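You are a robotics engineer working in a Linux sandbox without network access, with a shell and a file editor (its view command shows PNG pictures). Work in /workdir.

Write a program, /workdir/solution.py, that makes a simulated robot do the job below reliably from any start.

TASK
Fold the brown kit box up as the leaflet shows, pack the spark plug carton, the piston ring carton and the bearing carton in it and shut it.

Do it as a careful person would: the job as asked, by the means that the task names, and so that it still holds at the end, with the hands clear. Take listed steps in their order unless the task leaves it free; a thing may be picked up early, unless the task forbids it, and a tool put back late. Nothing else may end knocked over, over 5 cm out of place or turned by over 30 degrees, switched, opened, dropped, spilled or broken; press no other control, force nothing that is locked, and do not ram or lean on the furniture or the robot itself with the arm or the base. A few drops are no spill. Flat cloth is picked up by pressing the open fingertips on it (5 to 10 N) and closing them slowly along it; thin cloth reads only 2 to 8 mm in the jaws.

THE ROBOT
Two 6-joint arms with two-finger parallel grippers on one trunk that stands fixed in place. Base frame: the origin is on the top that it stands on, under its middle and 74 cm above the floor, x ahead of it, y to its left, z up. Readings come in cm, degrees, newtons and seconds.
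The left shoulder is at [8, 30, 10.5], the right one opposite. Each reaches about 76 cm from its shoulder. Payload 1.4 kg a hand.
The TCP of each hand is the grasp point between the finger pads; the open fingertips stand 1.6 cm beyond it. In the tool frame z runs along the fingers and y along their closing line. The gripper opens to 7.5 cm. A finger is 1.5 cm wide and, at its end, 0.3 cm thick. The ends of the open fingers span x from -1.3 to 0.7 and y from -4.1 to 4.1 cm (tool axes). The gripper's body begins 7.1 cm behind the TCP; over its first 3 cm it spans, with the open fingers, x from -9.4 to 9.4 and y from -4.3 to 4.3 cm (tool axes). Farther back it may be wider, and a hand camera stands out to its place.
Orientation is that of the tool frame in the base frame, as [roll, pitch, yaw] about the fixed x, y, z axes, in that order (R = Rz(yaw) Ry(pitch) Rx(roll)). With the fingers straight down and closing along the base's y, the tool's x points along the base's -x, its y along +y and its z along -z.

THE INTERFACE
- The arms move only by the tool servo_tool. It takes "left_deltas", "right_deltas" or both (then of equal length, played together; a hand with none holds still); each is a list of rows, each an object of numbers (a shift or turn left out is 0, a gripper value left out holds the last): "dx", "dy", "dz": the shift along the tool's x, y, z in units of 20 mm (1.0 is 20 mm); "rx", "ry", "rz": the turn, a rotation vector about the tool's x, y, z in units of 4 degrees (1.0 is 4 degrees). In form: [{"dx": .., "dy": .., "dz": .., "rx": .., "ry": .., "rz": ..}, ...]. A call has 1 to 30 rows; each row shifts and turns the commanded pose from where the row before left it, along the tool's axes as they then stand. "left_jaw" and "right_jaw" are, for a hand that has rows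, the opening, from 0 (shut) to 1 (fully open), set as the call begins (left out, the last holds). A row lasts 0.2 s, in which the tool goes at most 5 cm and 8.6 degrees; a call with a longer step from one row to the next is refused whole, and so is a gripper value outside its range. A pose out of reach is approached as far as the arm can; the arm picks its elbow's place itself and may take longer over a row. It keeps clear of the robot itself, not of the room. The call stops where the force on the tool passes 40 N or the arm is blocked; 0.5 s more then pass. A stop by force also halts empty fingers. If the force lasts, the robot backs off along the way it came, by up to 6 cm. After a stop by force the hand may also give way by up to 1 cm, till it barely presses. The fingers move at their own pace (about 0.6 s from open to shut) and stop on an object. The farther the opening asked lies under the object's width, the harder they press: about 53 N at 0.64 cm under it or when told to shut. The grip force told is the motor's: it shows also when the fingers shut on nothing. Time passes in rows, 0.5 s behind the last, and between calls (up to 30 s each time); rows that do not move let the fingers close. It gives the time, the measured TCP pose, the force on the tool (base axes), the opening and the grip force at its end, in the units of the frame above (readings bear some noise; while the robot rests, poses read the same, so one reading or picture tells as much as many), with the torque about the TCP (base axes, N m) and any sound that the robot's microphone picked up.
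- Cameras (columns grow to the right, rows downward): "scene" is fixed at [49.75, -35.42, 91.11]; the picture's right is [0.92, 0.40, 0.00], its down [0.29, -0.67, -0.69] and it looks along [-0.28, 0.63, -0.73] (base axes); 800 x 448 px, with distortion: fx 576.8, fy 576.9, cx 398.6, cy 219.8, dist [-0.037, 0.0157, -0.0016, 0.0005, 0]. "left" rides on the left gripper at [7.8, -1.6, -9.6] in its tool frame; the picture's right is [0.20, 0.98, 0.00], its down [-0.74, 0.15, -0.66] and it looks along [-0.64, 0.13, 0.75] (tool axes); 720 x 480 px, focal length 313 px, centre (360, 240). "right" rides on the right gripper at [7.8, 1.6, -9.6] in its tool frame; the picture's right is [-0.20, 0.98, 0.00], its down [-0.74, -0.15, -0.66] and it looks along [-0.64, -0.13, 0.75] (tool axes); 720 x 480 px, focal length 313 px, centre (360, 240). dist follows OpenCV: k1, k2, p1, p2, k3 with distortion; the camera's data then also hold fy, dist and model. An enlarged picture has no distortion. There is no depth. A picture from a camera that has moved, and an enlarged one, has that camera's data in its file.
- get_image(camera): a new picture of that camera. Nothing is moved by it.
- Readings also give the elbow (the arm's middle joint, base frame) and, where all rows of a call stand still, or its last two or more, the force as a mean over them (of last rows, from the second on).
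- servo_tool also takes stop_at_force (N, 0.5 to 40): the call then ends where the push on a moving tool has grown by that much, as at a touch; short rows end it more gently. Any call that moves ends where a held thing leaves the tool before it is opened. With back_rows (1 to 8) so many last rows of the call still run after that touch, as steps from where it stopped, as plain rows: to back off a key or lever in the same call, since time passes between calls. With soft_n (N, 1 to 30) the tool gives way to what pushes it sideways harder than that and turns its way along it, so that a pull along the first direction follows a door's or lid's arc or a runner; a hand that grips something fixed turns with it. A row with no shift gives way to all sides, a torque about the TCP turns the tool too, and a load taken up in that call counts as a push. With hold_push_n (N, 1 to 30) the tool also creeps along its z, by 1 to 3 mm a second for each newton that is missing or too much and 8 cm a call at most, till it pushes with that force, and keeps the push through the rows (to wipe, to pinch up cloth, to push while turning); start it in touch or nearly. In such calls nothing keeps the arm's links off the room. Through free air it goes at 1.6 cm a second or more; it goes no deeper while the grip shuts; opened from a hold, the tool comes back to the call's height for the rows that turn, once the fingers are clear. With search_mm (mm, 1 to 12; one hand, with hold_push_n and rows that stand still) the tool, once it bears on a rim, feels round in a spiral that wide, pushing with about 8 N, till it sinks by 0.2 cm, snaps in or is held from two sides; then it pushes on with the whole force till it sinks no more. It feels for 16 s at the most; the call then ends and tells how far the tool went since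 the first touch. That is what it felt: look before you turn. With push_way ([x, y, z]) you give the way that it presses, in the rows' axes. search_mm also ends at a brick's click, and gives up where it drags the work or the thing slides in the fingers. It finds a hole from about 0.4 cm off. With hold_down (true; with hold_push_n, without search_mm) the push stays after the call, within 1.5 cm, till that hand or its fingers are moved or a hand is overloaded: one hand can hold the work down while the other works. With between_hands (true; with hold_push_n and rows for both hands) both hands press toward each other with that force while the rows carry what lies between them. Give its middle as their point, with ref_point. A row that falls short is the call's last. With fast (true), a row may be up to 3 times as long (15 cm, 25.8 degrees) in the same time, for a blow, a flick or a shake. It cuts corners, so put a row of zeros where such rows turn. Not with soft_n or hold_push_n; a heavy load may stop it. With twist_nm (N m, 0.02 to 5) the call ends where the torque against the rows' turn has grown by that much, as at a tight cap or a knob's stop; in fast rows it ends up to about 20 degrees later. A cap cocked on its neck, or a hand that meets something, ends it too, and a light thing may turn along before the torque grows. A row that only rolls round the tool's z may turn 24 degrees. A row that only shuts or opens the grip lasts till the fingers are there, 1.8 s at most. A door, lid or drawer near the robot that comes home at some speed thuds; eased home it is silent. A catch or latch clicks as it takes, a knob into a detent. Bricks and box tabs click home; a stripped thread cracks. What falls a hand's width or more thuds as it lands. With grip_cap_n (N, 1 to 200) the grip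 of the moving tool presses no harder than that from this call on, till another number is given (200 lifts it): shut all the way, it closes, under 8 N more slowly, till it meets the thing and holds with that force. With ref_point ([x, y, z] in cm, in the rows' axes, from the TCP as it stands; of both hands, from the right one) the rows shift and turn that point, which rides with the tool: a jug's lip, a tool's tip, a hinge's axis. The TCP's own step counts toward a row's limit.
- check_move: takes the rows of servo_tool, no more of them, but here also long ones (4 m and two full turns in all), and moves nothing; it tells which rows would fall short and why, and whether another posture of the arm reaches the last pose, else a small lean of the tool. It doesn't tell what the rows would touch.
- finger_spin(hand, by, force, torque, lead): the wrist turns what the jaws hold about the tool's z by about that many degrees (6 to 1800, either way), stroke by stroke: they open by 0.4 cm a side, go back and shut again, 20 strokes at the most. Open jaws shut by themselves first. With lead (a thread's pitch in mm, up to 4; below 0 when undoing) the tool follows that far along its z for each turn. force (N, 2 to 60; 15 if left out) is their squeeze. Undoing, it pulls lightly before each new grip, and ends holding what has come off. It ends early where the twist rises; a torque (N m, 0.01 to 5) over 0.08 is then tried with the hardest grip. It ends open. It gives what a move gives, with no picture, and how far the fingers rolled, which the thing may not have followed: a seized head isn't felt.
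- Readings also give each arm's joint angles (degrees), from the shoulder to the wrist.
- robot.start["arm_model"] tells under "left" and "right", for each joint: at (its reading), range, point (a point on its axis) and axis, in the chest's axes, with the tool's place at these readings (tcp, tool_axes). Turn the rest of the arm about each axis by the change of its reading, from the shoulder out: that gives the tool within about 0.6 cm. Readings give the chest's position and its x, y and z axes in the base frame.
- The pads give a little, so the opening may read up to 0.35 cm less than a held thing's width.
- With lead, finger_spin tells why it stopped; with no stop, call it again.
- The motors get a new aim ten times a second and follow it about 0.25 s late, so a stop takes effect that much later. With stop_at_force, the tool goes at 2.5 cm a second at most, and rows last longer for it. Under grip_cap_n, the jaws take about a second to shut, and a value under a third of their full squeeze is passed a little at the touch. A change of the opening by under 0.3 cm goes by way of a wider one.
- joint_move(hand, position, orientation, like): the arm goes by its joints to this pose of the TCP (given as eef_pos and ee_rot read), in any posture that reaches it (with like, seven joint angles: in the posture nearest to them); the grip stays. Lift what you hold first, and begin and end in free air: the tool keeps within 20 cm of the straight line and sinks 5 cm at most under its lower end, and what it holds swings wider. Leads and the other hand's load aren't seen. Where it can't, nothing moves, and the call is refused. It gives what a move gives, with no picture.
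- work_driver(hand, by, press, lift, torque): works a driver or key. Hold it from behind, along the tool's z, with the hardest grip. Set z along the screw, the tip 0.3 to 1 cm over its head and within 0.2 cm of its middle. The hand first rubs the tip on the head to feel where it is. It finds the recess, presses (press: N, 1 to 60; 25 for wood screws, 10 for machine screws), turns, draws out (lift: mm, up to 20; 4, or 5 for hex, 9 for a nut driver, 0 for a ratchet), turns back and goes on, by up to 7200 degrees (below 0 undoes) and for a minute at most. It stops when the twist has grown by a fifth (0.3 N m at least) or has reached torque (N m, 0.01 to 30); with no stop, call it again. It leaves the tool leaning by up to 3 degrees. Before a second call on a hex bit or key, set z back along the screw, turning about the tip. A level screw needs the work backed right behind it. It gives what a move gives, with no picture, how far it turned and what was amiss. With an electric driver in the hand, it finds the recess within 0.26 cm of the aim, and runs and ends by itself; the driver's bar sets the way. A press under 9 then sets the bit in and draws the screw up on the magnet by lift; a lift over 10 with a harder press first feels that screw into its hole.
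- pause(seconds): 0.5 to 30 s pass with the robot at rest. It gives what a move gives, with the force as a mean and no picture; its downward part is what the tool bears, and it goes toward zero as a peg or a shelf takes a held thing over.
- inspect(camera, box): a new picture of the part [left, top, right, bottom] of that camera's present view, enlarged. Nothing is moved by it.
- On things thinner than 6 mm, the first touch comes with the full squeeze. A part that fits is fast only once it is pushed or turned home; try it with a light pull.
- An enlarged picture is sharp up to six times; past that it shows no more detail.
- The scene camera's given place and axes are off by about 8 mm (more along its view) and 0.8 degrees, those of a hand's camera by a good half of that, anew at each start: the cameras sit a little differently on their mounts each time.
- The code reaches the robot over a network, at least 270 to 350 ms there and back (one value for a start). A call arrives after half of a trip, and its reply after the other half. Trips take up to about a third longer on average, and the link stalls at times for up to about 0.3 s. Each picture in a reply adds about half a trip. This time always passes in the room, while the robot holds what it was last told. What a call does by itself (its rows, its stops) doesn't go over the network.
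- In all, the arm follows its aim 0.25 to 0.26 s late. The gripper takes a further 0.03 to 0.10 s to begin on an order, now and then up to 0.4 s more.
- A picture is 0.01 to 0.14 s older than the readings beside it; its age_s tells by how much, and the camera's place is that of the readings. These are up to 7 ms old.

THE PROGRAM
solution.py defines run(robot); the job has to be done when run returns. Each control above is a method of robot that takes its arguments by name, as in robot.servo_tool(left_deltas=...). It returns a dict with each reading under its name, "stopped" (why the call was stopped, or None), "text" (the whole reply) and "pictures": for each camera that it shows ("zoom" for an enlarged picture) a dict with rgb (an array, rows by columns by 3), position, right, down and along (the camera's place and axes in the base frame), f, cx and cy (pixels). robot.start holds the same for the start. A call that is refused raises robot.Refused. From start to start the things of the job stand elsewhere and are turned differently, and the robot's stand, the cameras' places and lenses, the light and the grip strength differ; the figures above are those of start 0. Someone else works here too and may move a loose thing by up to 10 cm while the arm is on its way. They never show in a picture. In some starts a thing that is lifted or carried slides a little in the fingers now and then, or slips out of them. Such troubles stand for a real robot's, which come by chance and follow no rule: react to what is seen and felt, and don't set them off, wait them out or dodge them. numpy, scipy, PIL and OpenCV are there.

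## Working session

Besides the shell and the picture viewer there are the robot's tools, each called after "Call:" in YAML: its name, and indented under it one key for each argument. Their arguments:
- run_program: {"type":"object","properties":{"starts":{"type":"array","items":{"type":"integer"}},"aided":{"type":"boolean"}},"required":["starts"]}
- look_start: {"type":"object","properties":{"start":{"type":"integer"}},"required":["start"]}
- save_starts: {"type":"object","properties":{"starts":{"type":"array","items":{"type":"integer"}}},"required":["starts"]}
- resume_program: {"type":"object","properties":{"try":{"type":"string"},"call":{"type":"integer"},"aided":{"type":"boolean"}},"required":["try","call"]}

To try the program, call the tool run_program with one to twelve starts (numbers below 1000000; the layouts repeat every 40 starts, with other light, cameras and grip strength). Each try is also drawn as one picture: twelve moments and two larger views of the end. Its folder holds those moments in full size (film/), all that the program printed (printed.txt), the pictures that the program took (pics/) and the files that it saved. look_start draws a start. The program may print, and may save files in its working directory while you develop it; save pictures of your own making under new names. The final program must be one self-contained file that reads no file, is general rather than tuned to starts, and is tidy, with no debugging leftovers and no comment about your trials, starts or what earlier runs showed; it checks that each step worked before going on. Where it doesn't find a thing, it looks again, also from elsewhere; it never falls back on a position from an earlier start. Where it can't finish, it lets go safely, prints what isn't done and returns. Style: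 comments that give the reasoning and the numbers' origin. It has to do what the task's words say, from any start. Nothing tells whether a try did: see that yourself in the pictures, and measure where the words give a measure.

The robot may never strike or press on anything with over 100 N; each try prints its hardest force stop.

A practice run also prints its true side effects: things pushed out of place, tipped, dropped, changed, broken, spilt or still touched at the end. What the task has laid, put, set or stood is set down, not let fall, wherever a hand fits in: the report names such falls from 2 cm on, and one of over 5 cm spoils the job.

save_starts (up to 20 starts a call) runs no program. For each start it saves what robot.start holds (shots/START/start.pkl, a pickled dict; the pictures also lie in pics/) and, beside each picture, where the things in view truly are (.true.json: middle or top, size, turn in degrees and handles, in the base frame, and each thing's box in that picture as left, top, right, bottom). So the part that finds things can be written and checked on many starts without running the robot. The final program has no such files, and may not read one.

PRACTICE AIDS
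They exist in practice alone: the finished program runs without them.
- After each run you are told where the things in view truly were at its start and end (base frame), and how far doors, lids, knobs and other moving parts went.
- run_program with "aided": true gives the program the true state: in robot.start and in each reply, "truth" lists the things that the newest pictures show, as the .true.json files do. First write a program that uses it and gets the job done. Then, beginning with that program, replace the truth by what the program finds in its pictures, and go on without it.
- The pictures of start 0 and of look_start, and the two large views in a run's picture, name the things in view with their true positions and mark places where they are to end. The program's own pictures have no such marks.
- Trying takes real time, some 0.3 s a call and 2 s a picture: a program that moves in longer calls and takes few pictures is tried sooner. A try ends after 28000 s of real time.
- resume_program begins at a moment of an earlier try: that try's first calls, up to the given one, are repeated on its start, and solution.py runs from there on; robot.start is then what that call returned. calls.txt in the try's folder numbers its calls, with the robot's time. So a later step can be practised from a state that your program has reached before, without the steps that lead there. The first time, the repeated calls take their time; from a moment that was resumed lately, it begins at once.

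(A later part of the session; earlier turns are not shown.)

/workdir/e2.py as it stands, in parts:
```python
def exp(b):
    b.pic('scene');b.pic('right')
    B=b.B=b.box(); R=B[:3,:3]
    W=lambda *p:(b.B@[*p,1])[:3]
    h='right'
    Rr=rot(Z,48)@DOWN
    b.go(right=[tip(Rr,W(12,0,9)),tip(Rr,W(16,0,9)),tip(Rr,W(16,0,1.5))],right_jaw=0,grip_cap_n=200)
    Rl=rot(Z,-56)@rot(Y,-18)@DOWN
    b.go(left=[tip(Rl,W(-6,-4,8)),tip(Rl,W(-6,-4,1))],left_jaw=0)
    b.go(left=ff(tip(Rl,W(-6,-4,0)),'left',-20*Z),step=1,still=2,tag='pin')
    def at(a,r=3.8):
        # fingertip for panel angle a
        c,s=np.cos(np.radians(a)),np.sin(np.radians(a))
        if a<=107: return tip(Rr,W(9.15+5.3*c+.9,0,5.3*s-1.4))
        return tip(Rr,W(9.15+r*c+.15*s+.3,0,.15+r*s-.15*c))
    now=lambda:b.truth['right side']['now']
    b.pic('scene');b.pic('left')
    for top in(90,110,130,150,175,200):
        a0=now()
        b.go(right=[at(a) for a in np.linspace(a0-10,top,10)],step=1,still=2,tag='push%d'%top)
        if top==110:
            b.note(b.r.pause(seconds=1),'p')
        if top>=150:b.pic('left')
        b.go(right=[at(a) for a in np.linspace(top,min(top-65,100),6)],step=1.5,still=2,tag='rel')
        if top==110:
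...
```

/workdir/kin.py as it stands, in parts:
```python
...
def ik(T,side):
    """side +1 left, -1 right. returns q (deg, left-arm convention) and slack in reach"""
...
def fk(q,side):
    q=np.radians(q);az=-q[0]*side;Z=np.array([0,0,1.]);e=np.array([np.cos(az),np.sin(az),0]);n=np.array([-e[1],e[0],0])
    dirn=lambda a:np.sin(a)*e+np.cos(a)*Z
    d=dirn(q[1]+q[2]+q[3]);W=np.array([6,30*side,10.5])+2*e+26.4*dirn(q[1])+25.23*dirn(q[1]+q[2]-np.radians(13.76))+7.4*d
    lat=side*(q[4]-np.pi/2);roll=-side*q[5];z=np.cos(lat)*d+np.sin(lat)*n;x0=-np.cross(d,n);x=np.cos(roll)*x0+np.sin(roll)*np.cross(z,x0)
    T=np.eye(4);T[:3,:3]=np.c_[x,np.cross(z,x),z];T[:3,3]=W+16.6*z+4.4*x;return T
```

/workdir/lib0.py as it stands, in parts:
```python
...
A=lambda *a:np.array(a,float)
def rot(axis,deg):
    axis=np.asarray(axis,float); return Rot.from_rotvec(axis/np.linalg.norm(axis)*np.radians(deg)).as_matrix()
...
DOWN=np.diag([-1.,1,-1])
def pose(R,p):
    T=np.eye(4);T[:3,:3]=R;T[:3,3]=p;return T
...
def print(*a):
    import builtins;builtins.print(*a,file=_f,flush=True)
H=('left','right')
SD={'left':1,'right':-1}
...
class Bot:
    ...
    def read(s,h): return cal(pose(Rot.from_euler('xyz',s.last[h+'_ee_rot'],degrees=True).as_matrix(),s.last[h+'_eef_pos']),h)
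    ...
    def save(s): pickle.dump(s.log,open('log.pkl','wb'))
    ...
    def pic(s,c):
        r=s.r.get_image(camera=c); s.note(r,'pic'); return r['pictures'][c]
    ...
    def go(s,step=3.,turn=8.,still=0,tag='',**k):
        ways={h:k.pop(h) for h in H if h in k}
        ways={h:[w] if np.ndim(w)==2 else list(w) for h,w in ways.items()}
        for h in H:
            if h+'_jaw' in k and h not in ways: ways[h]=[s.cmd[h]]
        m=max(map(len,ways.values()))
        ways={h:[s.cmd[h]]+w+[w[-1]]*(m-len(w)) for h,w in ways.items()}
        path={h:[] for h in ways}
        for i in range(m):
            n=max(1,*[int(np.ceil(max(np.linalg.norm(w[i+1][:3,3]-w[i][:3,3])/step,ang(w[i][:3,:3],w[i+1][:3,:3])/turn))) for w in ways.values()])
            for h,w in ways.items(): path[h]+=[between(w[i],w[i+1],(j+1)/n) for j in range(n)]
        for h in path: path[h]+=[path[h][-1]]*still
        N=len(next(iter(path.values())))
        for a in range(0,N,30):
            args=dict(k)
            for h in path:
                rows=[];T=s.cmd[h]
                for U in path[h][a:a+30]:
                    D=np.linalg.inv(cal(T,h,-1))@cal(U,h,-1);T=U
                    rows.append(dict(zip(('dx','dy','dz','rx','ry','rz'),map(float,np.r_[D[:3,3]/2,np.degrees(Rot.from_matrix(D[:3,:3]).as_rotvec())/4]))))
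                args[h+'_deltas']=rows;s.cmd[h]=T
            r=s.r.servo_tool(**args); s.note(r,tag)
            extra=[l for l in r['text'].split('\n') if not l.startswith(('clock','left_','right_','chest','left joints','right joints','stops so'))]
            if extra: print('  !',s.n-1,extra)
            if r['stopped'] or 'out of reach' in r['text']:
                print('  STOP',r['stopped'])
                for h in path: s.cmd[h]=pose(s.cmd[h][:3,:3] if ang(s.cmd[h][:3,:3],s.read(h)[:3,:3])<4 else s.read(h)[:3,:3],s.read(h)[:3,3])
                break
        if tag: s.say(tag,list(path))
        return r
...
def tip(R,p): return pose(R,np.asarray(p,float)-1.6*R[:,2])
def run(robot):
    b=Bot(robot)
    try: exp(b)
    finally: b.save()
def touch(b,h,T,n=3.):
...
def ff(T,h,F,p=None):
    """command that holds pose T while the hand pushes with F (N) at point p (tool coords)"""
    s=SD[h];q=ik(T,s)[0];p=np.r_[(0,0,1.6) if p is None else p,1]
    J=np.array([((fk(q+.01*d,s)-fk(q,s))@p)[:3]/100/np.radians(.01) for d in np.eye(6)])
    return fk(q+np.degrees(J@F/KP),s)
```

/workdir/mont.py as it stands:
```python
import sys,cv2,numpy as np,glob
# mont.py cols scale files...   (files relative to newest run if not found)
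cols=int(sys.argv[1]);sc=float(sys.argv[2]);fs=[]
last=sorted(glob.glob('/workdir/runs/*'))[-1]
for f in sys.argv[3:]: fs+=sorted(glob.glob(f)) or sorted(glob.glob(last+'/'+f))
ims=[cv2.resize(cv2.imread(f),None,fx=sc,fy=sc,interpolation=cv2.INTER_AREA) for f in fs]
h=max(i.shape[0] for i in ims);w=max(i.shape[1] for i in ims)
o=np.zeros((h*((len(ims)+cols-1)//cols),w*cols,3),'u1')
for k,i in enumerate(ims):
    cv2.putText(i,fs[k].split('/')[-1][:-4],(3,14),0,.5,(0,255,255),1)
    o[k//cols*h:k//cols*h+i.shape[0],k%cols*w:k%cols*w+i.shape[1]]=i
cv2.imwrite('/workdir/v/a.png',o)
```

```bash
cd /workdir && ./pr; python3 mont.py 3 .6 'pics/*_left.png'
```

```text
  ! 4 ['left hand out of reach, approached as far as the arm can: row 14 (row 14: the arm would meet the other arm; short by 0.5 cm and 1.0 degrees)']
  STOP None
  ! 5 ['left hand out of reach, approached as far as the arm can: row 1 (row 1: the arm would meet the other arm; short by 0.7 cm and 1.0 degrees)']
  STOP None
5 pin l c[-4.02,-6.71,8.23] r[-4.02,-6.71,8.23] F[3.4,-1.3,-1.1] o0.0 g40.7 M[0.04,0.02,-0.01] | [27.2, -10.9, 0.2] 137.0 0 {'right side': 35.7}
  ! 8 ['right hand out of reach, approached as far as the arm can: row 6 (row 6: the arm would meet the other arm; short by 0.4 cm and 0.0 degrees)']
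  STOP None
8 push90 r c[13.32,0.09,2.17] r[13.3,0.1,2.17] F[0.5,-0.5,-0.8] o0.0 g41.7 M[-0.04,0.0,-0.04] | [27.5, -11.2, 0.2] 137.0 0 {'right side': 35.5}
  ! 9 ['right hand out of reach, approached as far as the arm can: row 1 (row 1: the arm would meet the other arm; short by 1.2 cm and 0.0 degrees)']
  STOP None
9 rel r c[13.33,0.09,2.18] r[13.31,0.1,2.18] F[0.7,0.1,-1.2] o0.0 g41.8 M[-0.02,-0.01,-0.02] | [27.5, -11.2, 0.2] 137.0 0 {'right side': 35.5}
  ! 10 ['right hand out of reach, approached as far as the arm can: row 5 (row 5: the arm would meet the other arm; short by 0.8 cm and 0.0 degrees)']
  STOP None
10 push110 r c[13.91,0.12,2.4] r[13.89,0.12,2.4] F[0.2,0.3,-0.5] o0.0 g41.8 M[0.04,-0.0,0.01] | [27.5, -11.2, 0.2] 137.0 0 {'right side': 35.5}
  ! 12 ['right hand out of reach, approached as far as the arm can: row 1 (row 1: the arm would meet the other arm; short by 1.4 cm and 0.0 degrees)']
  STOP None
12 rel r c[13.85,0.06,2.39] r[13.83,0.06,2.39] F[1.3,-1.8,-0.7] o0.0 g41.6 M[0.02,0.01,-0.03] | [27.5, -11.2, 0.2] 137.0 0 {'right side': 35.5}
  ! 13 ['right hand out of reach, approached as far as the arm can: row 2 (row 2: the arm would meet the other arm; short by 0.6 cm and 0.0 degrees)']
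  STOP None
13 again r c[13.76,0.01,2.41] r[13.74,0.01,2.41] F[0.4,-0.7,-0.3] o0.0 g41.6 M[-0.03,-0.01,0.0] | [27.5, -11.2, 0.2] 137.0 0 {'right side': 35.5}
14 held r c[13.76,0.01,2.41] r[13.73,-0.06,2.51] F[0.2,0.2,-0.6] o0.0 g41.5 M[-0.04,-0.05,-0.02] | [27.5, -11.2, 0.2] 137.0 0 {'right side': 35.5}
  ! 15 ['right hand out of reach, approached as far as the arm can: row 1 (row 1: the arm would meet the other arm; short by 1.4 cm and 0.0 degrees)']
  STOP None
15 rel r c[13.75,-0.06,2.51] r[13.73,-0.06,2.51] F[0.1,-0.3,-0.7] o0.0 g41.4 M[0.01,0.02,-0.01] | [27.5, -11.2, 0.2] 137.0 0 {'right side': 35.5}
  ! 16 ['right hand out of reach, approached as far as the arm can: row 7 (row 7: the arm would meet the other arm; short by 0.5 cm and 0.0 degrees)']
  STOP None
16 push130 r c[13.57,0.17,2.22] r[13.54,0.18,2.22] F[0.4,0.2,-0.7] o0.0 g41.2 M[-0.04,0.02,-0.04] | [27.5, -11.2, 0.2] 137.0 0 {'right side': 35.5}
  ! 17 ['right hand out of reach, approached as far as the arm can: row 1 (row 1: the arm would meet the other arm; short by 1.3 cm and 0.0 degrees)']
  STOP None
17 rel r c[13.57,0.16,2.22] r[13.55,0.17,2.22] F[-0.5,-0.3,-1.3] o0.0 g41.6 M[-0.04,-0.03,-0.01] | [27.5, -11.2, 0.2] 137.0 0 {'right side': 35.5}
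  ! 18 ['right hand out of reach, approached as far as the arm can: row 5 (row 5: the arm would meet the other arm; short by 0.4 cm and 0.0 degrees)']
  STOP None
18 push150 r c[13.98,0.04,2.23] r[13.96,0.05,2.23] F[-0.7,0.3,-1.0] o0.0 g42.1 M[-0.02,-0.03,-0.02] | [27.5, -11.2, 0.2] 137.0 0 {'right side': 35.5}
  ! 20 ['right hand out of reach, approached as far as the arm can: row 1 (row 1: the arm would meet the other arm; short by 1.0 cm and 0.0 degrees)']
  STOP None
20 rel r c[13.7,-0.05,2.24] r[13.68,-0.04,2.24] F[0.8,-0.0,-0.7] o0.0 g41.6 M[0.01,-0.01,0.01] | [27.5, -11.2, 0.2] 137.0 0 {'right side': 35.5}
  ! 21 ['right hand out of reach, approached as far as the arm can: row 5 (row 5: the arm would meet the other arm; short by 0.6 cm and 0.0 degrees)']
  STOP None
21 push175 r c[13.84,0.17,2.2] r[13.82,0.19,2.2] F[0.1,-0.2,-1.9] o0.0 g41.5 M[-0.07,0.0,-0.02] | [27.5, -11.2, 0.2] 137.0 0 {'right side': 35.5}
  ! 23 ['right hand out of reach, approached as far as the arm can: row 2 (row 2: the arm would meet the other arm; short by 0.9 cm and 0.0 degrees)']
  STOP None
23 rel r c[12.04,-0.33,2.36] r[12.03,-0.34,2.36] F[0.9,-2.3,0.2] o0.0 g42.0 M[-0.01,0.0,0.01] | [28.4, -12.1, 0.2] 135.0 0 {'right side': 34.9}
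  ! 24 ['right hand out of reach, approached as far as the arm can: row 8 (row 8: the arm would meet the other arm; short by 0.9 cm and 0.0 degrees)']
  STOP None
24 push200 r c[13.14,0.39,2.35] r[13.11,0.4,2.35] F[-0.8,0.5,-1.2] o0.0 g41.5 M[-0.02,-0.01,-0.02] | [28.4, -12.1, 0.2] 135.0 0 {'right side': 34.3}
  ! 26 ['right hand out of reach, approached as far as the arm can: row 2 (row 2: the arm would meet the other arm; short by 1.1 cm and 0.0 degrees)']
  STOP None
26 rel r c[11.88,-0.02,2.08] r[11.86,-0.03,2.08] F[1.0,-0.9,0.3] o0.0 g41.6 M[0.02,0.03,-0.03] | [28.5, -12.4, 0.2] 135.0 0 {'right side': 33.0}
28 rest r c[11.88,-0.02,2.08] r[11.8,0.01,2.09] F[1.0,-1.5,0.3] o0.0 g41.6 M[0.04,0.01,-0.02] | [28.6, -12.4, 0.2] 135.0 0 {'right side': 32.9}
  ! 29 ['right hand out of reach, approached as far as the arm can: row 1 (row 1: the arm would meet the other arm; short by 1.8 cm and 0.0 degrees)']
  STOP None
  ! 30 ['right hand out of reach, approached as far as the arm can: row 1 (row 1: the arm would meet the other arm; short by 0.8 cm and 0.0 degrees)']
  STOP None
30 rev r c[11.71,0.08,2.12] r[11.69,0.07,2.12] F[0.8,-0.6,-0.6] o0.0 g42.0 M[-0.0,-0.03,-0.04] | [28.6, -12.5, 0.2] 135.0 0 {'right side': 32.8}
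  ! 31 ['right hand out of reach, approached as far as the arm can: row 1 (row 1: the arm would meet the other arm; short by 0.9 cm and 0.0 degrees)']
  STOP None
31 rel r c[11.71,0.08,2.13] r[11.69,0.07,2.13] F[0.6,-0.2,-0.6] o0.0 g41.8 M[0.01,-0.0,-0.02] | [28.6, -12.5, 0.2] 135.0 0 {'right side': 32.8}
  ! 32 ['right hand out of reach, approached as far as the arm can: row 1 (row 1: the arm would meet the other arm; short by 0.9 cm and 0.0 degrees)']
  STOP None
32 rev r c[11.71,0.08,2.13] r[11.69,0.07,2.13] F[0.9,-1.4,-0.6] o0.0 g42.0 M[-0.01,0.01,-0.02] | [28.6, -12.5, 0.2] 135.0 0 {'right side': 32.8}
  ! 33 ['right hand out of reach, approached as far as the arm can: row 1 (row 1: the arm would meet the other arm; short by 0.9 cm and 0.0 degrees)']
  STOP None
33 rel r c[11.71,0.08,2.13] r[11.69,0.07,2.13] F[1.1,-1.5,-1.2] o0.0 g41.3 M[0.01,-0.01,0.0] | [28.6, -12.5, 0.2] 135.0 0 {'right side': 32.8}
  ! 34 ['right hand out of reach, approached as far as the arm can: row 1 (row 1: the arm would meet the other arm; short by 0.9 cm and 0.0 degrees)']
  STOP None
34 rev r c[11.71,0.08,2.13] r[11.69,0.07,2.13] F[0.1,-1.6,-0.2] o0.0 g42.0 M[0.03,-0.02,0.0] | [28.6, -12.5, 0.2] 135.0 0 {'right side': 32.8}
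  ! 35 ['right hand out of reach, approached as far as the arm can: row 1 (row 1: the arm would meet the other arm; short by 0.9 cm and 0.0 degrees)']
  STOP None
35 rel r c[11.71,0.08,2.13] r[11.69,0.07,2.13] F[1.0,-1.5,-0.3] o0.0 g42.1 M[0.01,-0.04,-0.03] | [28.6, -12.5, 0.2] 135.0 0 {'right side': 32.8}
  ! 36 ['right hand out of reach, approached as far as the arm can: row 1 (row 1: the arm would meet the other arm; short by 0.7 cm and 0.0 degrees)']
  STOP None
36 rev r c[11.71,0.08,2.13] r[11.69,0.07,2.13] F[0.9,-1.4,-0.6] o0.0 g41.5 M[0.04,-0.03,-0.06] | [28.6, -12.5, 0.2] 135.0 0 {'right side': 32.8}
  ! 37 ['right hand out of reach, approached as far as the arm can: row 1 (row 1: the arm would meet the other arm; short by 0.9 cm and 0.0 degrees)']
  STOP None
37 rel r c[11.71,0.08,2.14] r[11.69,0.07,2.14] F[1.0,-0.5,-0.6] o0.0 g41.2 M[-0.02,-0.03,-0.01] | [28.6, -12.5, 0.2] 135.0 0 {'right side': 32.8}
```

```bash
cd /workdir && ls runs/019*/film; python3 mont.py 2 1 'pics/*_scene.png' 'film/*12*'; python3 -c "
import pickle
s=pickle.load(open('shots/15/start.pkl','rb'));print(s.keys());print(s['arm_model']['left'])"
```

```text
00_0s.png
01_12s.png
02_23s.png
03_34s.png
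04_47s.png
05_58s.png
06_72s.png
07_80s.png
08_111s.png
09_124s.png
10_155s.png
11_157s.png
dict_keys(['stopped', 'text', 'clock', 'left_eef_pos', 'left_ee_rot', 'left_contact_force', 'left_ft_torque', 'left_opening', 'left_grasp_force', 'left_joint angles', 'left_elbow', 'right_eef_pos', 'right_ee_rot', 'right_contact_force', 'right_ft_torque', 'right_opening', 'right_grasp_force', 'right_joint angles', 'right_elbow', 'chest position', 'chest axes', 'pictures', 'arm_model'])
{'at': [0.48, 25.21, 0.0, 76.06, 79.56, 89.68, 0.43], 'range': [[-148.0, 173.0], [-88.0, 118.0], [0.0, 0.0], [2.0, 175.0], [-88.0, 88.0], [2.0, 178.0], [-118.0, 118.0]], 'point': [[6.0, 30.0, -4.09], [8.0, 29.98, 0.0], [8.0, 29.98, 0.0], [19.25, 29.89, 23.89], [44.44, 29.68, 24.99], [48.29, 29.65, 17.53], [44.29, 29.66, 14.06]], 'axis': [[0.0, 0.0, -1.0], [0.0084, 1.0, 0.0], [0.0, 0.0, 0.0], [0.0084, 1.0, 0.0], [0.0084, 1.0, 0.0], [0.9999, -0.0083, -0.0145], [0.0145, 0.0054, 0.9999]], 'slides': [False, False, False, False, False, False, False], 'tcp': [39.7, 29.59, 1.02], 'tool_axes': [[-0.9999, 0.0008, 0.0145], [0.0007, 1.0, -0.0054], [-0.0145, -0.0054, -0.9999]]}
```

View /workdir/runs/019_start15/film.png

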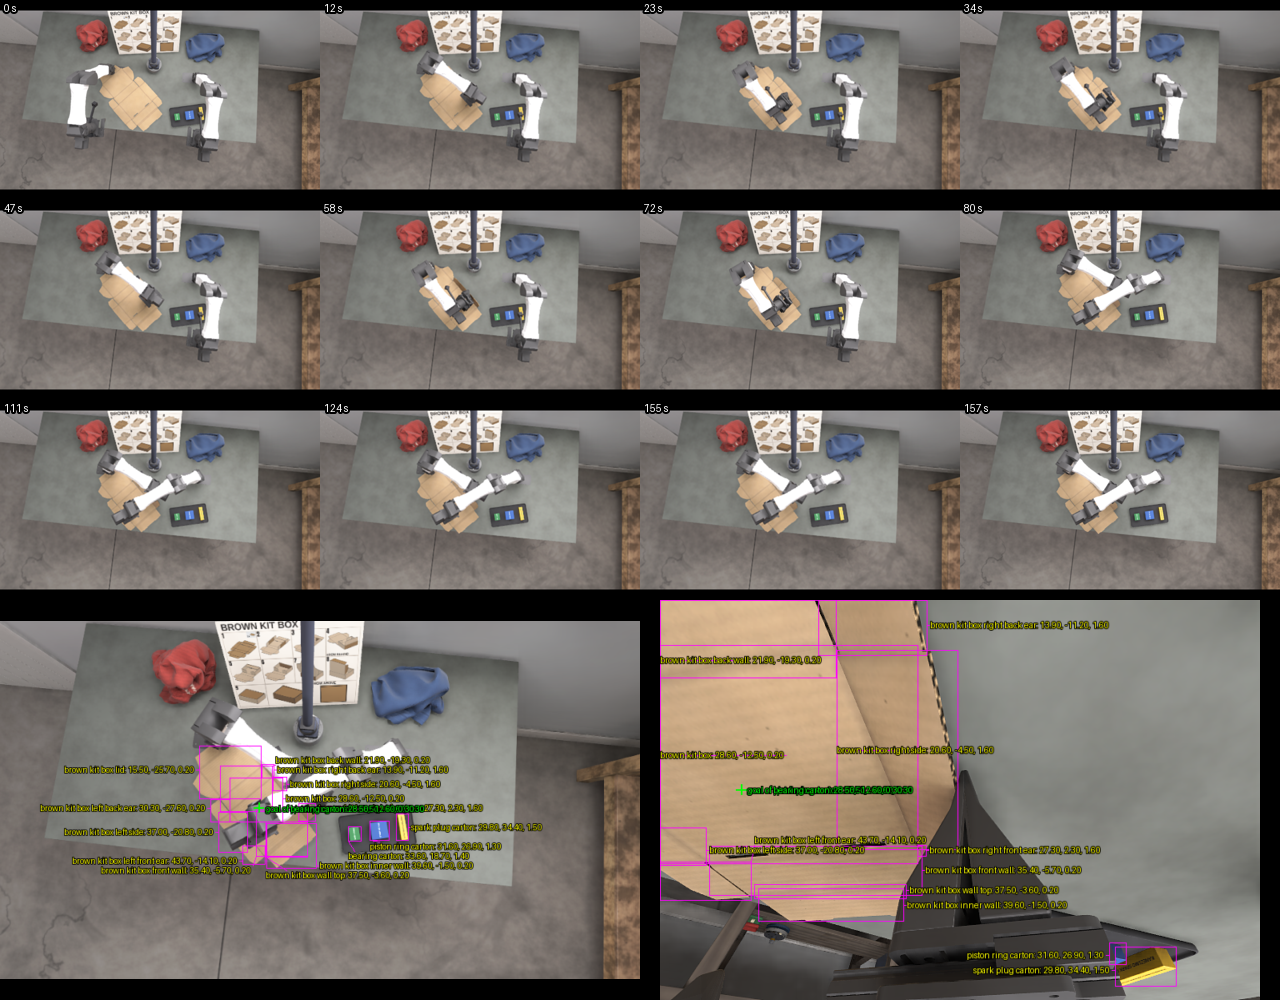

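```bash
cd /workdir && python3 - <<'E'
s=open('lib0.py').read()
s=s.replace("print('  STOP',r['stopped'])\n","print('  STOP',r['stopped'])\n                if 'out of reach' in r['text']: raise RuntimeError('short')\n")
open('lib0.py','w').write(s)
s=open('e2.py').read()
s=s.replace("""    h='right'
    Rr=rot(Z,48)@DOWN
    b.go(right=[tip(Rr,W(12,0,9)),tip(Rr,W(16,0,9)),tip(Rr,W(16,0,1.5))],right_jaw=0,grip_cap_n=200)
    Rl=rot(Z,-56)@rot(Y,-18)@DOWN
    b.go(left=[tip(Rl,W(-6,-4,8)),tip(Rl,W(-6,-4,1))],left_jaw=0)
    b.go(left=ff(tip(Rl,W(-6,-4,0)),'left',-20*Z),step=1,still=2,tag='pin')
""","XXX\n")
a,c=s.split("XXX\n")
c=c.replace("right=","left=").replace("b.pic('left')","b.pic('right')")
s=a+"""    h='left'
    Rl=rot(Z,48)@DOWN;Rr=rot(Z,-132)@DOWN
    b.go(right=[tip(Rl,W(6,0,9)),tip(Rl,W(-7,0,8)),tip(Rl,W(-7,0,1))],right_jaw=0,grip_cap_n=200)
    b.go(right=ff(tip(Rl,W(-7,0,0)),'right',-20*Z),step=1,still=2,tag='pin')
    b.go(left=[tip(Rr,W(17,0,9)),tip(Rr,W(16,0,1.5))],left_jaw=0)
"""+c.replace("b.pic('scene');b.pic('right')","b.pic('scene');b.pic('left')")
open('e2.py','w').write(s)
E
cat kin.py lib0.py e2.py > solution.py
```

```text
(no output)
```

Call:
resume_program:
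  try: "018_start15"
  call: 49
  aided: true

```text
start 15: the program crashed; ended at 181 s after 29 calls; force stops 0; side effects: kit box is still touched; picture: runs/020_start15/film.png
truly, at the start (base frame, cm): brown kit box middle [27.0, -10.2, 0.2], turned 138.0 degrees; spark plug carton middle [29.8, 34.4, 1.5], turned 13.0 degrees; brown kit box inside top [26.8, -10.3, 0.3], turned 138.0 degrees; piston ring carton middle [31.6, 26.9, 1.3], turned 13.0 degrees; bearing carton middle [33.6, 18.7, 1.4], turned 13.0 degrees; spares tray middle [31.7, 26.5, 0.5], turned 13.0 degrees; brown kit box left back ear middle [29.3, -25.2, 0.2], turned to 0.0 degrees (shut 90.0, open 0.0); brown kit box left side middle [35.7, -18.2, 0.2], turned to -0.0 degrees (shut 90.0, open 0.0); brown kit box left lid wing middle [22.1, -31.4, 0.2], turned to 0.0 degrees (shut 90.0, open 0.0); brown kit box left front ear middle [42.1, -11.1, 0.2], turned to -0.0 degrees (shut 90.0, open 0.0); brown kit box back wall middle [20.5, -17.3, 0.2], turned to -0.0 degrees (shut 90.0, open 0.0); brown kit box lid middle [14.4, -24.0, 0.2], turned to 0.0 degrees (shut 90.0, open 0.0); brown kit box front wall middle [33.4, -3.1, 0.2], turned to -0.0 degrees (shut 90.0, open 0.0); brown kit box inner wall middle [37.4, 1.3, 0.2], turned to 0.0 degrees (shut 90.0, open 0.0); brown kit box right front ear middle [24.6, 4.7, 0.2], turned to -0.0 degrees (shut 90.0, open 0.0); brown kit box wall top middle [35.4, -0.9, 0.2], turned to -0.0 degrees (shut 90.0, open 0.0)
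truly, at the end (base frame, cm): brown kit box middle [27.2, -10.9, 0.2], turned 137.0 degrees; spark plug carton middle [29.8, 34.4, 1.5], turned 13.0 degrees; brown kit box inside top [27.1, -11.0, 0.3], turned 137.0 degrees; piston ring carton middle [31.6, 26.9, 1.3], turned 13.0 degrees; bearing carton middle [33.6, 18.7, 1.4], turned 13.0 degrees; brown kit box left side middle [35.9, -18.9, 0.2], turned to 0.1 degrees (shut 90.0, open 0.0); brown kit box right side middle [18.6, -2.9, 0.8], turned to 13.8 degrees (shut 90.0, open 0.0); brown kit box left front ear middle [42.4, -11.9, 0.2], turned to 0.2 degrees (shut 90.0, open 0.0); brown kit box left back ear middle [29.5, -25.9, 0.2], turned to 0.2 degrees (shut 90.0, open 0.0); brown kit box front wall middle [33.8, -3.8, 0.2], turned to 0.1 degrees (shut 90.0, open 0.0); brown kit box back wall middle [20.7, -17.9, 0.2], turned to 0.1 degrees (shut 90.0, open 0.0); brown kit box right back ear middle [12.2, -9.9, 0.8], turned to 0.1 degrees (shut 90.0, open 0.0); brown kit box wall top middle [35.8, -1.7, 0.2], turned to -0.0 degrees (shut 90.0, open 0.0); brown kit box right front ear middle [25.1, 4.1, 0.8], turned to 0.0 degrees (shut 90.0, open 0.0); brown kit box inner wall middle [37.8, 0.5, 0.2], turned to -0.1 degrees (shut 90.0, open 0.0); brown kit box left lid wing middle [22.2, -32.0, 0.2], turned to 0.0 degrees (shut 90.0, open 0.0)
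truly, parts that move: brown kit box left back ear turns from 90 (shut) to 0 (open) degrees: 0 at the start, 0 to 0.2 on the way, 0.2 at the end; brown kit box left side turns from 90 (shut) to 0 (open) degrees: -0 at the start, -0 to 0.1 on the way, 0.1 at the end; brown kit box left lid wing turns from 90 (shut) to 0 (open) degrees: 0 at the start, 0 to 0 on the way, 0 at the end; brown kit box left front ear turns from 90 (shut) to 0 (open) degrees: -0 at the start, -0 to 0.2 on the way, 0.2 at the end; brown kit box back wall turns from 90 (shut) to 0 (open) degrees: -0 at the start, -0 to 0.1 on the way, 0.1 at the end; brown kit box lid turns from 90 (shut) to 0 (open) degrees: 0 at the start, -0.1 to 0 on the way, -0.1 at the end; brown kit box front wall turns from 90 (shut) to 0 (open) degrees: -0 at the start, -0 to 0.1 on the way, 0.1 at the end; brown kit box inner wall turns from 90 (shut) to 0 (open) degrees: 0 at the start, -0.1 to 0 on the way, -0.1 at the end
Traceback (most recent call last):
  File "solution.py", line 108, in run
    try: exp(b)
         ~~~^^^
  File "solution.py", line 154, in exp
    b.go(left=[tip(Rr,W(10,0,8)),tip(Rr,W(4.5,0,8)),tip(Rr,W(4.5,0,3.3))])
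    ~~~~^^^^^^^^^^^^^^^^^^^^^^^^^^^^^^^^^^^^^^^^^^^^^^^^^^^^^^^^^^^^^^^^^^
  File "solution.py", line 93, in go
    if 'out of reach' in r['text']: raise RuntimeError('short')
                                    ^^^^^^^^^^^^^^^^^^^^^^^^^^^
RuntimeError: short
```

```bash
cd /workdir && ./pr; python3 mont.py 3 .6 'pics/*_right.png'
```

```text
4 pin r c[-6.43,0.3,-3.21] r[-7.13,-0.33,0.13] F[0.6,-0.4,17.8] o0.0 g41.3 M[0.11,0.0,0.03] | [27.2, -10.9, 0.2] 137.0 0 {'right side': 35.7}
8 push90 l c[10.05,0.0,3.9] r[10.1,0.11,4.04] F[1.6,-0.9,-0.5] o0.0 g40.3 M[-0.0,-0.01,0.02] | [27.2, -10.9, 0.2] 137.0 0 {'right side': 35.7}
9 rel l c[14.85,0.0,0.84] r[14.76,-0.09,0.7] F[-2.0,0.9,0.0] o0.0 g40.3 M[-0.01,-0.01,-0.02] | [27.2, -10.9, 0.2] 137.0 0 {'right side': 27.4}
10 push110 l c[8.29,-0.0,3.77] r[8.37,0.13,3.94] F[2.3,-1.2,-0.7] o0.0 g40.0 M[0.04,0.02,-0.03] | [27.2, -10.9, 0.2] 137.0 0 {'right side': 27.4}
12 rel l c[13.8,0.0,2.35] r[13.77,-0.13,2.13] F[-2.1,1.4,0.2] o0.0 g40.3 M[-0.04,-0.01,0.0] | [27.2, -10.9, 0.2] 137.0 0 {'right side': 27.4}
13 again l c[8.29,-0.0,3.77] r[8.41,0.04,3.89] F[2.1,-1.6,-0.7] o0.0 g40.2 M[0.01,0.01,-0.03] | [27.2, -10.9, 0.2] 137.0 0 {'right side': 27.4}
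14 held l c[8.29,-0.0,3.77] r[8.32,0.02,3.93] F[1.8,-0.9,-0.4] o0.0 g40.4 M[-0.01,0.02,0.03] | [27.2, -10.9, 0.2] 137.0 0 {'right side': 27.4}
15 rel l c[13.8,0.0,2.35] r[13.62,-0.17,2.17] F[-2.3,1.1,0.3] o0.0 g40.5 M[0.0,0.01,-0.04] | [27.2, -10.9, 0.2] 137.0 0 {'right side': 26.3}
16 push130 l c[7.12,-0.0,3.16] r[7.22,0.05,3.32] F[2.5,-1.4,-0.8] o0.0 g40.1 M[-0.02,-0.01,0.0] | [27.2, -10.9, 0.2] 137.0 0 {'right side': 27.5}
17 rel l c[12.29,0.0,3.4] r[12.21,-0.14,3.13] F[-2.3,1.1,0.4] o0.0 g40.4 M[-0.01,-0.01,0.0] | [27.2, -10.9, 0.2] 137.0 0 {'right side': 27.5}
18 push150 l c[6.23,-0.0,2.18] r[6.55,-0.01,2.33] F[2.0,-1.1,-0.6] o0.0 g40.3 M[-0.02,-0.04,0.03] | [27.2, -10.9, 0.2] 137.0 0 {'right side': 21.0}
20 rel l c[10.51,0.0,3.88] r[10.46,-0.19,3.46] F[-2.2,1.2,0.3] o0.0 g40.3 M[-0.0,-0.03,-0.05] | [27.2, -10.9, 0.2] 137.0 0 {'right side': 21.0}
21 push175 l c[5.68,0.0,0.63] r[5.78,0.11,1.02] F[1.2,-0.2,0.6] o0.0 g40.8 M[-0.01,-0.04,0.01] | [27.2, -10.9, 0.2] 137.0 0 {'right side': 14.4}
23 rel l c[9.13,0.0,3.82] r[9.03,-0.18,3.3] F[-2.5,1.3,0.2] o0.0 g40.1 M[0.02,0.01,0.0] | [27.2, -10.9, 0.2] 137.0 0 {'right side': 14.4}
24 push200 l c[5.83,0.0,-1.01] r[5.64,0.14,-0.29] F[-0.3,1.1,5.4] o0.0 g40.7 M[0.02,-0.05,-0.01] | [27.2, -10.9, 0.2] 137.0 0 {'right side': 13.7}
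26 rel l c[9.13,0.0,3.82] r[9.07,-0.22,3.25] F[-2.5,1.2,0.3] o0.0 g40.2 M[-0.02,-0.02,-0.04] | [27.2, -10.9, 0.2] 137.0 0 {'right side': 13.7}
28 rest l c[9.13,0.0,3.82] r[9.15,-0.2,3.27] F[-1.8,0.8,0.1] o0.0 g40.6 M[-0.03,-0.01,0.01] | [27.2, -10.9, 0.2] 137.0 0 {'right side': 13.8}
  ! 29 ['left hand out of reach, approached as far as the arm can: row 3 (row 3: the arm would meet the other arm; short by 0.9 cm and 0.0 degrees)']
  STOP None
```

```bash
cd /workdir && python3 - <<'E'
s=open('e2.py').read()
s=s.replace("if a<=107: return tip(Rr,W(9.15+5.3*c+.9,0,5.3*s-1.4))","if a<=100: return tip(Rr,W(9.15+5.3*c+.5,0,max(.2,5.3*s-2.6)))")
s=s.replace(".15+r*s-.15*c))","-.4+r*s-.15*c))").replace("W(16,0,1.5)","W(16,0,.3)")
s=s.replace("Rl=rot(Z,48)@DOWN;Rr=rot(Z,-132)@DOWN","Rl=rot(R[:,1],-15)@rot(Z,48)@DOWN;Rr=rot(R[:,1],15)@rot(Z,-132)@DOWN")
open('e2.py','w').write(s)
s=open('lib0.py').read()
s=s.replace("    finally: b.save()","    except RuntimeError: pass\n    finally: b.save()")
open('lib0.py','w').write(s)
E
cat kin.py lib0.py e2.py > solution.py
```

```text
(no output)
```

Call:
resume_program:
  try: "018_start15"
  call: 49
  aided: true

```text
start 15: the program ran to its end; ended at 83 s after 5 calls; force stops 0; side effects: kit box is still touched; picture: runs/021_start15/film.png
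truly, at the start (base frame, cm): brown kit box middle [27.0, -10.2, 0.2], turned 138.0 degrees; spark plug carton middle [29.8, 34.4, 1.5], turned 13.0 degrees; brown kit box inside top [26.8, -10.3, 0.3], turned 138.0 degrees; piston ring carton middle [31.6, 26.9, 1.3], turned 13.0 degrees; bearing carton middle [33.6, 18.7, 1.4], turned 13.0 degrees; spares tray middle [31.7, 26.5, 0.5], turned 13.0 degrees; brown kit box left back ear middle [29.3, -25.2, 0.2], turned to 0.0 degrees (shut 90.0, open 0.0); brown kit box left side middle [35.7, -18.2, 0.2], turned to -0.0 degrees (shut 90.0, open 0.0); brown kit box left lid wing middle [22.1, -31.4, 0.2], turned to 0.0 degrees (shut 90.0, open 0.0); brown kit box left front ear middle [42.1, -11.1, 0.2], turned to -0.0 degrees (shut 90.0, open 0.0); brown kit box back wall middle [20.5, -17.3, 0.2], turned to -0.0 degrees (shut 90.0, open 0.0); brown kit box lid middle [14.4, -24.0, 0.2], turned to 0.0 degrees (shut 90.0, open 0.0); brown kit box front wall middle [33.4, -3.1, 0.2], turned to -0.0 degrees (shut 90.0, open 0.0); brown kit box inner wall middle [37.4, 1.3, 0.2], turned to 0.0 degrees (shut 90.0, open 0.0); brown kit box right front ear middle [24.6, 4.7, 0.2], turned to -0.0 degrees (shut 90.0, open 0.0); brown kit box wall top middle [35.4, -0.9, 0.2], turned to -0.0 degrees (shut 90.0, open 0.0)
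truly, at the end (base frame, cm): brown kit box middle [27.2, -10.9, 0.2], turned 137.0 degrees; spark plug carton middle [29.8, 34.4, 1.5], turned 13.0 degrees; brown kit box inside top [27.1, -11.0, 0.3], turned 137.0 degrees; piston ring carton middle [31.6, 26.9, 1.3], turned 13.0 degrees; bearing carton middle [33.6, 18.7, 1.4], turned 13.0 degrees; brown kit box left side middle [35.9, -18.9, 0.2], turned to 0.1 degrees (shut 90.0, open 0.0); brown kit box right side middle [18.9, -3.2, 1.7], turned to 35.7 degrees (shut 90.0, open 0.0); brown kit box left front ear middle [42.4, -11.9, 0.2], turned to 0.2 degrees (shut 90.0, open 0.0); brown kit box left back ear middle [29.4, -25.9, 0.2], turned to 0.2 degrees (shut 90.0, open 0.0); brown kit box front wall middle [33.7, -3.8, 0.2], turned to 0.1 degrees (shut 90.0, open 0.0); brown kit box right back ear middle [12.5, -10.2, 1.7], turned to 0.1 degrees (shut 90.0, open 0.0); brown kit box right front ear middle [25.4, 3.8, 1.7], turned to 0.0 degrees (shut 90.0, open 0.0); brown kit box back wall middle [20.7, -17.9, 0.2], turned to 0.1 degrees (shut 90.0, open 0.0); brown kit box wall top middle [35.8, -1.6, 0.2], turned to -0.0 degrees (shut 90.0, open 0.0); brown kit box inner wall middle [37.8, 0.5, 0.2], turned to -0.0 degrees (shut 90.0, open 0.0); brown kit box left lid wing middle [22.2, -32.0, 0.2], turned to -0.0 degrees (shut 90.0, open 0.0)
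truly, parts that move: brown kit box left back ear turns from 90 (shut) to 0 (open) degrees: 0 at the start, 0 to 0.2 on the way, 0.2 at the end; brown kit box left side turns from 90 (shut) to 0 (open) degrees: -0 at the start, -0 to 0.1 on the way, 0.1 at the end; brown kit box left lid wing turns from 90 (shut) to 0 (open) degrees: 0 at the start, 0 to 0 on the way, -0 at the end; brown kit box left front ear turns from 90 (shut) to 0 (open) degrees: -0 at the start, -0 to 0.2 on the way, 0.2 at the end; brown kit box back wall turns from 90 (shut) to 0 (open) degrees: -0 at the start, -0 to 0.1 on the way, 0.1 at the end; brown kit box lid turns from 90 (shut) to 0 (open) degrees: 0 at the start, 0 to 0 on the way, 0 at the end; brown kit box front wall turns from 90 (shut) to 0 (open) degrees: -0 at the start, -0 to 0.1 on the way, 0.1 at the end; brown kit box inner wall turns from 90 (shut) to 0 (open) degrees: 0 at the start, 0 to 0 on the way, -0 at the end
```

```bash
cd /workdir && ./pr | sed 's/ o0.0 g[0-9.]* M[^ ]* | .*137.0//'; python3 mont.py 3 .6 'pics/*_right.png'
```

```text
4 pin r c[-8.32,-0.54,-3.64] r[-7.81,-0.73,0.08] F[0.1,-1.2,18.1] 0 {'right side': 35.7}
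  ! 5 ["left hand out of reach, approached as far as the arm can: row 20 (row 20: the arm would meet the robot's body; short by 2.9 cm and 0.0 degrees)"]
  STOP None
```

```bash
cd /workdir && sed -i 's/Rr=rot(R\[:,1\],15)@rot(Z,-132)/Rr=rot(Z,-132)/' e2.py && cat kin.py lib0.py e2.py > solution.py
```

```text
(no output)
```

Call:
resume_program:
  try: "018_start15"
  call: 49
  aided: true

```text
start 15: the program ran to its end; ended at 174 s after 29 calls; force stops 0; side effects: kit box is still touched; picture: runs/022_start15/film.png
truly, at the start (base frame, cm): brown kit box middle [27.0, -10.2, 0.2], turned 138.0 degrees; spark plug carton middle [29.8, 34.4, 1.5], turned 13.0 degrees; brown kit box inside top [26.8, -10.3, 0.3], turned 138.0 degrees; piston ring carton middle [31.6, 26.9, 1.3], turned 13.0 degrees; bearing carton middle [33.6, 18.7, 1.4], turned 13.0 degrees; spares tray middle [31.7, 26.5, 0.5], turned 13.0 degrees; brown kit box left back ear middle [29.3, -25.2, 0.2], turned to 0.0 degrees (shut 90.0, open 0.0); brown kit box left side middle [35.7, -18.2, 0.2], turned to -0.0 degrees (shut 90.0, open 0.0); brown kit box left lid wing middle [22.1, -31.4, 0.2], turned to 0.0 degrees (shut 90.0, open 0.0); brown kit box left front ear middle [42.1, -11.1, 0.2], turned to -0.0 degrees (shut 90.0, open 0.0); brown kit box back wall middle [20.5, -17.3, 0.2], turned to -0.0 degrees (shut 90.0, open 0.0); brown kit box lid middle [14.4, -24.0, 0.2], turned to 0.0 degrees (shut 90.0, open 0.0); brown kit box front wall middle [33.4, -3.1, 0.2], turned to -0.0 degrees (shut 90.0, open 0.0); brown kit box inner wall middle [37.4, 1.3, 0.2], turned to 0.0 degrees (shut 90.0, open 0.0); brown kit box right front ear middle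 [24.6, 4.7, 0.2], turned to -0.0 degrees (shut 90.0, open 0.0); brown kit box wall top middle [35.4, -0.9, 0.2], turned to -0.0 degrees (shut 90.0, open 0.0)
truly, at the end (base frame, cm): brown kit box middle [27.3, -10.9, 0.2], turned 137.0 degrees; spark plug carton middle [29.8, 34.4, 1.5], turned 13.0 degrees; brown kit box inside top [27.2, -11.0, 0.3], turned 137.0 degrees; piston ring carton middle [31.6, 26.9, 1.3], turned 13.0 degrees; bearing carton middle [33.6, 18.7, 1.4], turned 13.0 degrees; brown kit box left side middle [35.9, -18.9, 0.2], turned to 0.1 degrees (shut 90.0, open 0.0); brown kit box right side middle [19.8, -3.9, 2.6], turned to 65.9 degrees (shut 90.0, open 0.0); brown kit box left front ear middle [42.4, -11.9, 0.2], turned to 0.2 degrees (shut 90.0, open 0.0); brown kit box left back ear middle [29.5, -25.9, 0.2], turned to 0.2 degrees (shut 90.0, open 0.0); brown kit box front wall middle [33.8, -3.9, 0.2], turned to 0.1 degrees (shut 90.0, open 0.0); brown kit box right back ear middle [13.3, -10.9, 2.6], turned to 0.0 degrees (shut 90.0, open 0.0); brown kit box right front ear middle [26.2, 3.0, 2.6], turned to 0.0 degrees (shut 90.0, open 0.0); brown kit box back wall middle [20.8, -17.9, 0.2], turned to 0.1 degrees (shut 90.0, open 0.0); brown kit box wall top middle [35.8, -1.7, 0.2], turned to -0.0 degrees (shut 90.0, open 0.0); brown kit box inner wall middle [37.8, 0.5, 0.2], turned to -0.1 degrees (shut 90.0, open 0.0); brown kit box left lid wing middle [22.2, -32.0, 0.2], turned to 0.0 degrees (shut 90.0, open 0.0)
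truly, parts that move: brown kit box left back ear turns from 90 (shut) to 0 (open) degrees: 0 at the start, 0 to 0.2 on the way, 0.2 at the end; brown kit box left side turns from 90 (shut) to 0 (open) degrees: -0 at the start, -0 to 0.1 on the way, 0.1 at the end; brown kit box left lid wing turns from 90 (shut) to 0 (open) degrees: 0 at the start, 0 to 0 on the way, 0 at the end; brown kit box left front ear turns from 90 (shut) to 0 (open) degrees: -0 at the start, -0 to 0.2 on the way, 0.2 at the end; brown kit box back wall turns from 90 (shut) to 0 (open) degrees: -0 at the start, -0 to 0.1 on the way, 0.1 at the end; brown kit box lid turns from 90 (shut) to 0 (open) degrees: 0 at the start, 0 to 0 on the way, 0 at the end; brown kit box front wall turns from 90 (shut) to 0 (open) degrees: -0 at the start, -0 to 0.1 on the way, 0.1 at the end; brown kit box inner wall turns from 90 (shut) to 0 (open) degrees: 0 at the start, -0.1 to 0 on the way, -0.1 at the end
```

```bash
cd /workdir && ./pr | sed 's/ o0.0 g[0-9.]* M[^ ]* | .*137.0//'; python3 mont.py 3 .6 'pics/*_right.png'
```

```text
4 pin r c[-8.32,-0.54,-3.64] r[-7.83,-0.74,0.08] F[-0.3,-1.8,19.1] 0 {'right side': 35.7}
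8 push90 l c[9.65,0.0,2.7] r[11.56,0.11,3.03] F[5.5,-0.7,1.2] 0 {'right side': 63.0}
9 rel l c[14.45,0.0,0.2] r[14.53,0.01,-0.02] F[-2.5,1.2,-0.0] 0 {'right side': 34.2}
10 push110 l c[8.29,-0.0,3.22] r[10.29,0.14,3.49] F[5.3,-0.3,0.6] 0 {'right side': 77.6}
12 rel l c[13.4,-0.0,1.15] r[13.55,-0.01,0.92] F[-2.3,0.8,0.1] 0 {'right side': 39.5}
13 again l c[8.29,-0.0,3.22] r[10.2,-0.09,3.51] F[5.6,-1.1,0.4] 0 {'right side': 78.9}
14 held l c[8.29,-0.0,3.22] r[10.09,-0.1,3.52] F[4.2,-0.4,0.7] 0 {'right side': 80.1}
15 rel l c[13.4,-0.0,1.15] r[13.49,-0.07,0.9] F[-2.2,1.2,0.1] 0 {'right side': 40.1}
16 push130 l c[7.12,-0.0,2.61] r[8.51,0.08,3.37] F[4.5,-1.0,1.8] 0 {'right side': 97.3}
17 rel l c[11.89,-0.0,2.2] r[12.29,0.02,2.01] F[-1.9,1.6,0.9] 0 {'right side': 57.1}
18 push150 l c[6.23,-0.0,1.63] r[8.14,-0.07,2.32] F[4.6,-0.4,2.0] 0 {'right side': 104.9}
20 rel l c[10.11,-0.0,2.68] r[10.57,0.09,2.32] F[-1.5,1.8,0.9] 0 {'right side': 78.3}
21 push175 l c[5.68,0.0,0.08] r[8.06,-0.16,1.37] F[4.3,0.6,4.7] 0 {'right side': 114.2}
23 rel l c[8.73,-0.0,2.62] r[9.28,-0.14,2.44] F[-1.6,1.2,0.9] 0 {'right side': 93.0}
24 push200 l c[5.83,0.0,-1.56] r[8.65,-0.46,0.14] F[4.4,0.5,6.9] 0 {'right side': 111.5}
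26 rel l c[8.73,-0.0,2.62] r[9.18,-0.17,2.41] F[-1.7,1.1,1.2] 0 {'right side': 94.0}
28 rest l c[8.73,-0.0,2.62] r[9.24,-0.19,2.42] F[-0.9,0.6,0.7] 0 {'right side': 93.1}
  ! 29 ['left hand out of reach, approached as far as the arm can: row 4 (row 4: the arm would meet the other arm; short by 2.7 cm and 0.0 degrees)']
  STOP None
```

```bash
cd /workdir
cat > e3.py <<'E'
import re,time
def run(robot):
    rng=np.random.default_rng(1)
    T0={h:pose(Rot.from_euler('xyz',robot.start[h+'_ee_rot'],degrees=True).as_matrix(),robot.start[h+'_eef_pos']) for h in H}
    q0={h:ik(T0[h],SD[h])[0] for h in H}
    lo,hi=A(-140,-80,8,-85,8,-115),A(165,110,170,85,172,115)
    def rnd(h,p,tm):
        for i in range(60):
            a=rng.uniform(0,360);R=rot([np.cos(a),np.sin(a),0],tm*rng.uniform()**.8)@rot(Z,rng.uniform(0,360))@DOWN
            q,sl=ik(tip(R,p),SD[h])
            if sl>1 and (q>lo).all() and (q<hi).all(): return q
    def check(q1,ss):
        args={}
        for h in q1:
            T=T0[h];rows=[]
            for s in ss:
                U=fk(q0[h]+s*(q1[h]-q0[h]),SD[h]);D=np.linalg.inv(T)@U;T=U
                rows.append(dict(zip(('dx','dy','dz','rx','ry','rz'),map(float,np.r_[D[:3,3]/2,np.degrees(Rot.from_matrix(D[:3,:3]).as_rotvec())/4]))))
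            args[h+'_deltas']=rows
        t=robot.check_move(**args)['text']
        return t
    out=[];t0=time.time()
    for n in range(NN):
        if n%3==0:
            h=H[n%2];q1={h:rnd(h,A(rng.uniform(0,30),SD[h]*rng.uniform(-10,45),rng.uniform(0,15)),70)}
        else:
            c=A(rng.uniform(20,36),rng.uniform(-10,10),rng.uniform(2,8))
            q1={h:rnd(h,c+rng.normal(0,1,3)*A(4,4,2),65) for h in H}
        if any(q is None for q in q1.values()): continue
        ss=np.linspace(.3,1,12)
        t=check(q1,ss);rec=dict(q0=q0,q1=q1,ss=ss,t=t)
        m=re.findall(r'rows? (\d+)',t)
        if m:
            k=min(map(int,m))-1
            ss=np.linspace(ss[k-1] if k else 0.01,ss[k],9);rec.update(ss2=ss,t2=check(q1,ss))
        out.append(rec)
        if n<8: print(n,t,'//',rec.get('t2'))
    print(time.time()-t0)
    pickle.dump(out,open('probe.pkl','wb'))
NN=8
E
cat kin.py lib0.py e3.py > solution.py
```

```text
(no output)
```

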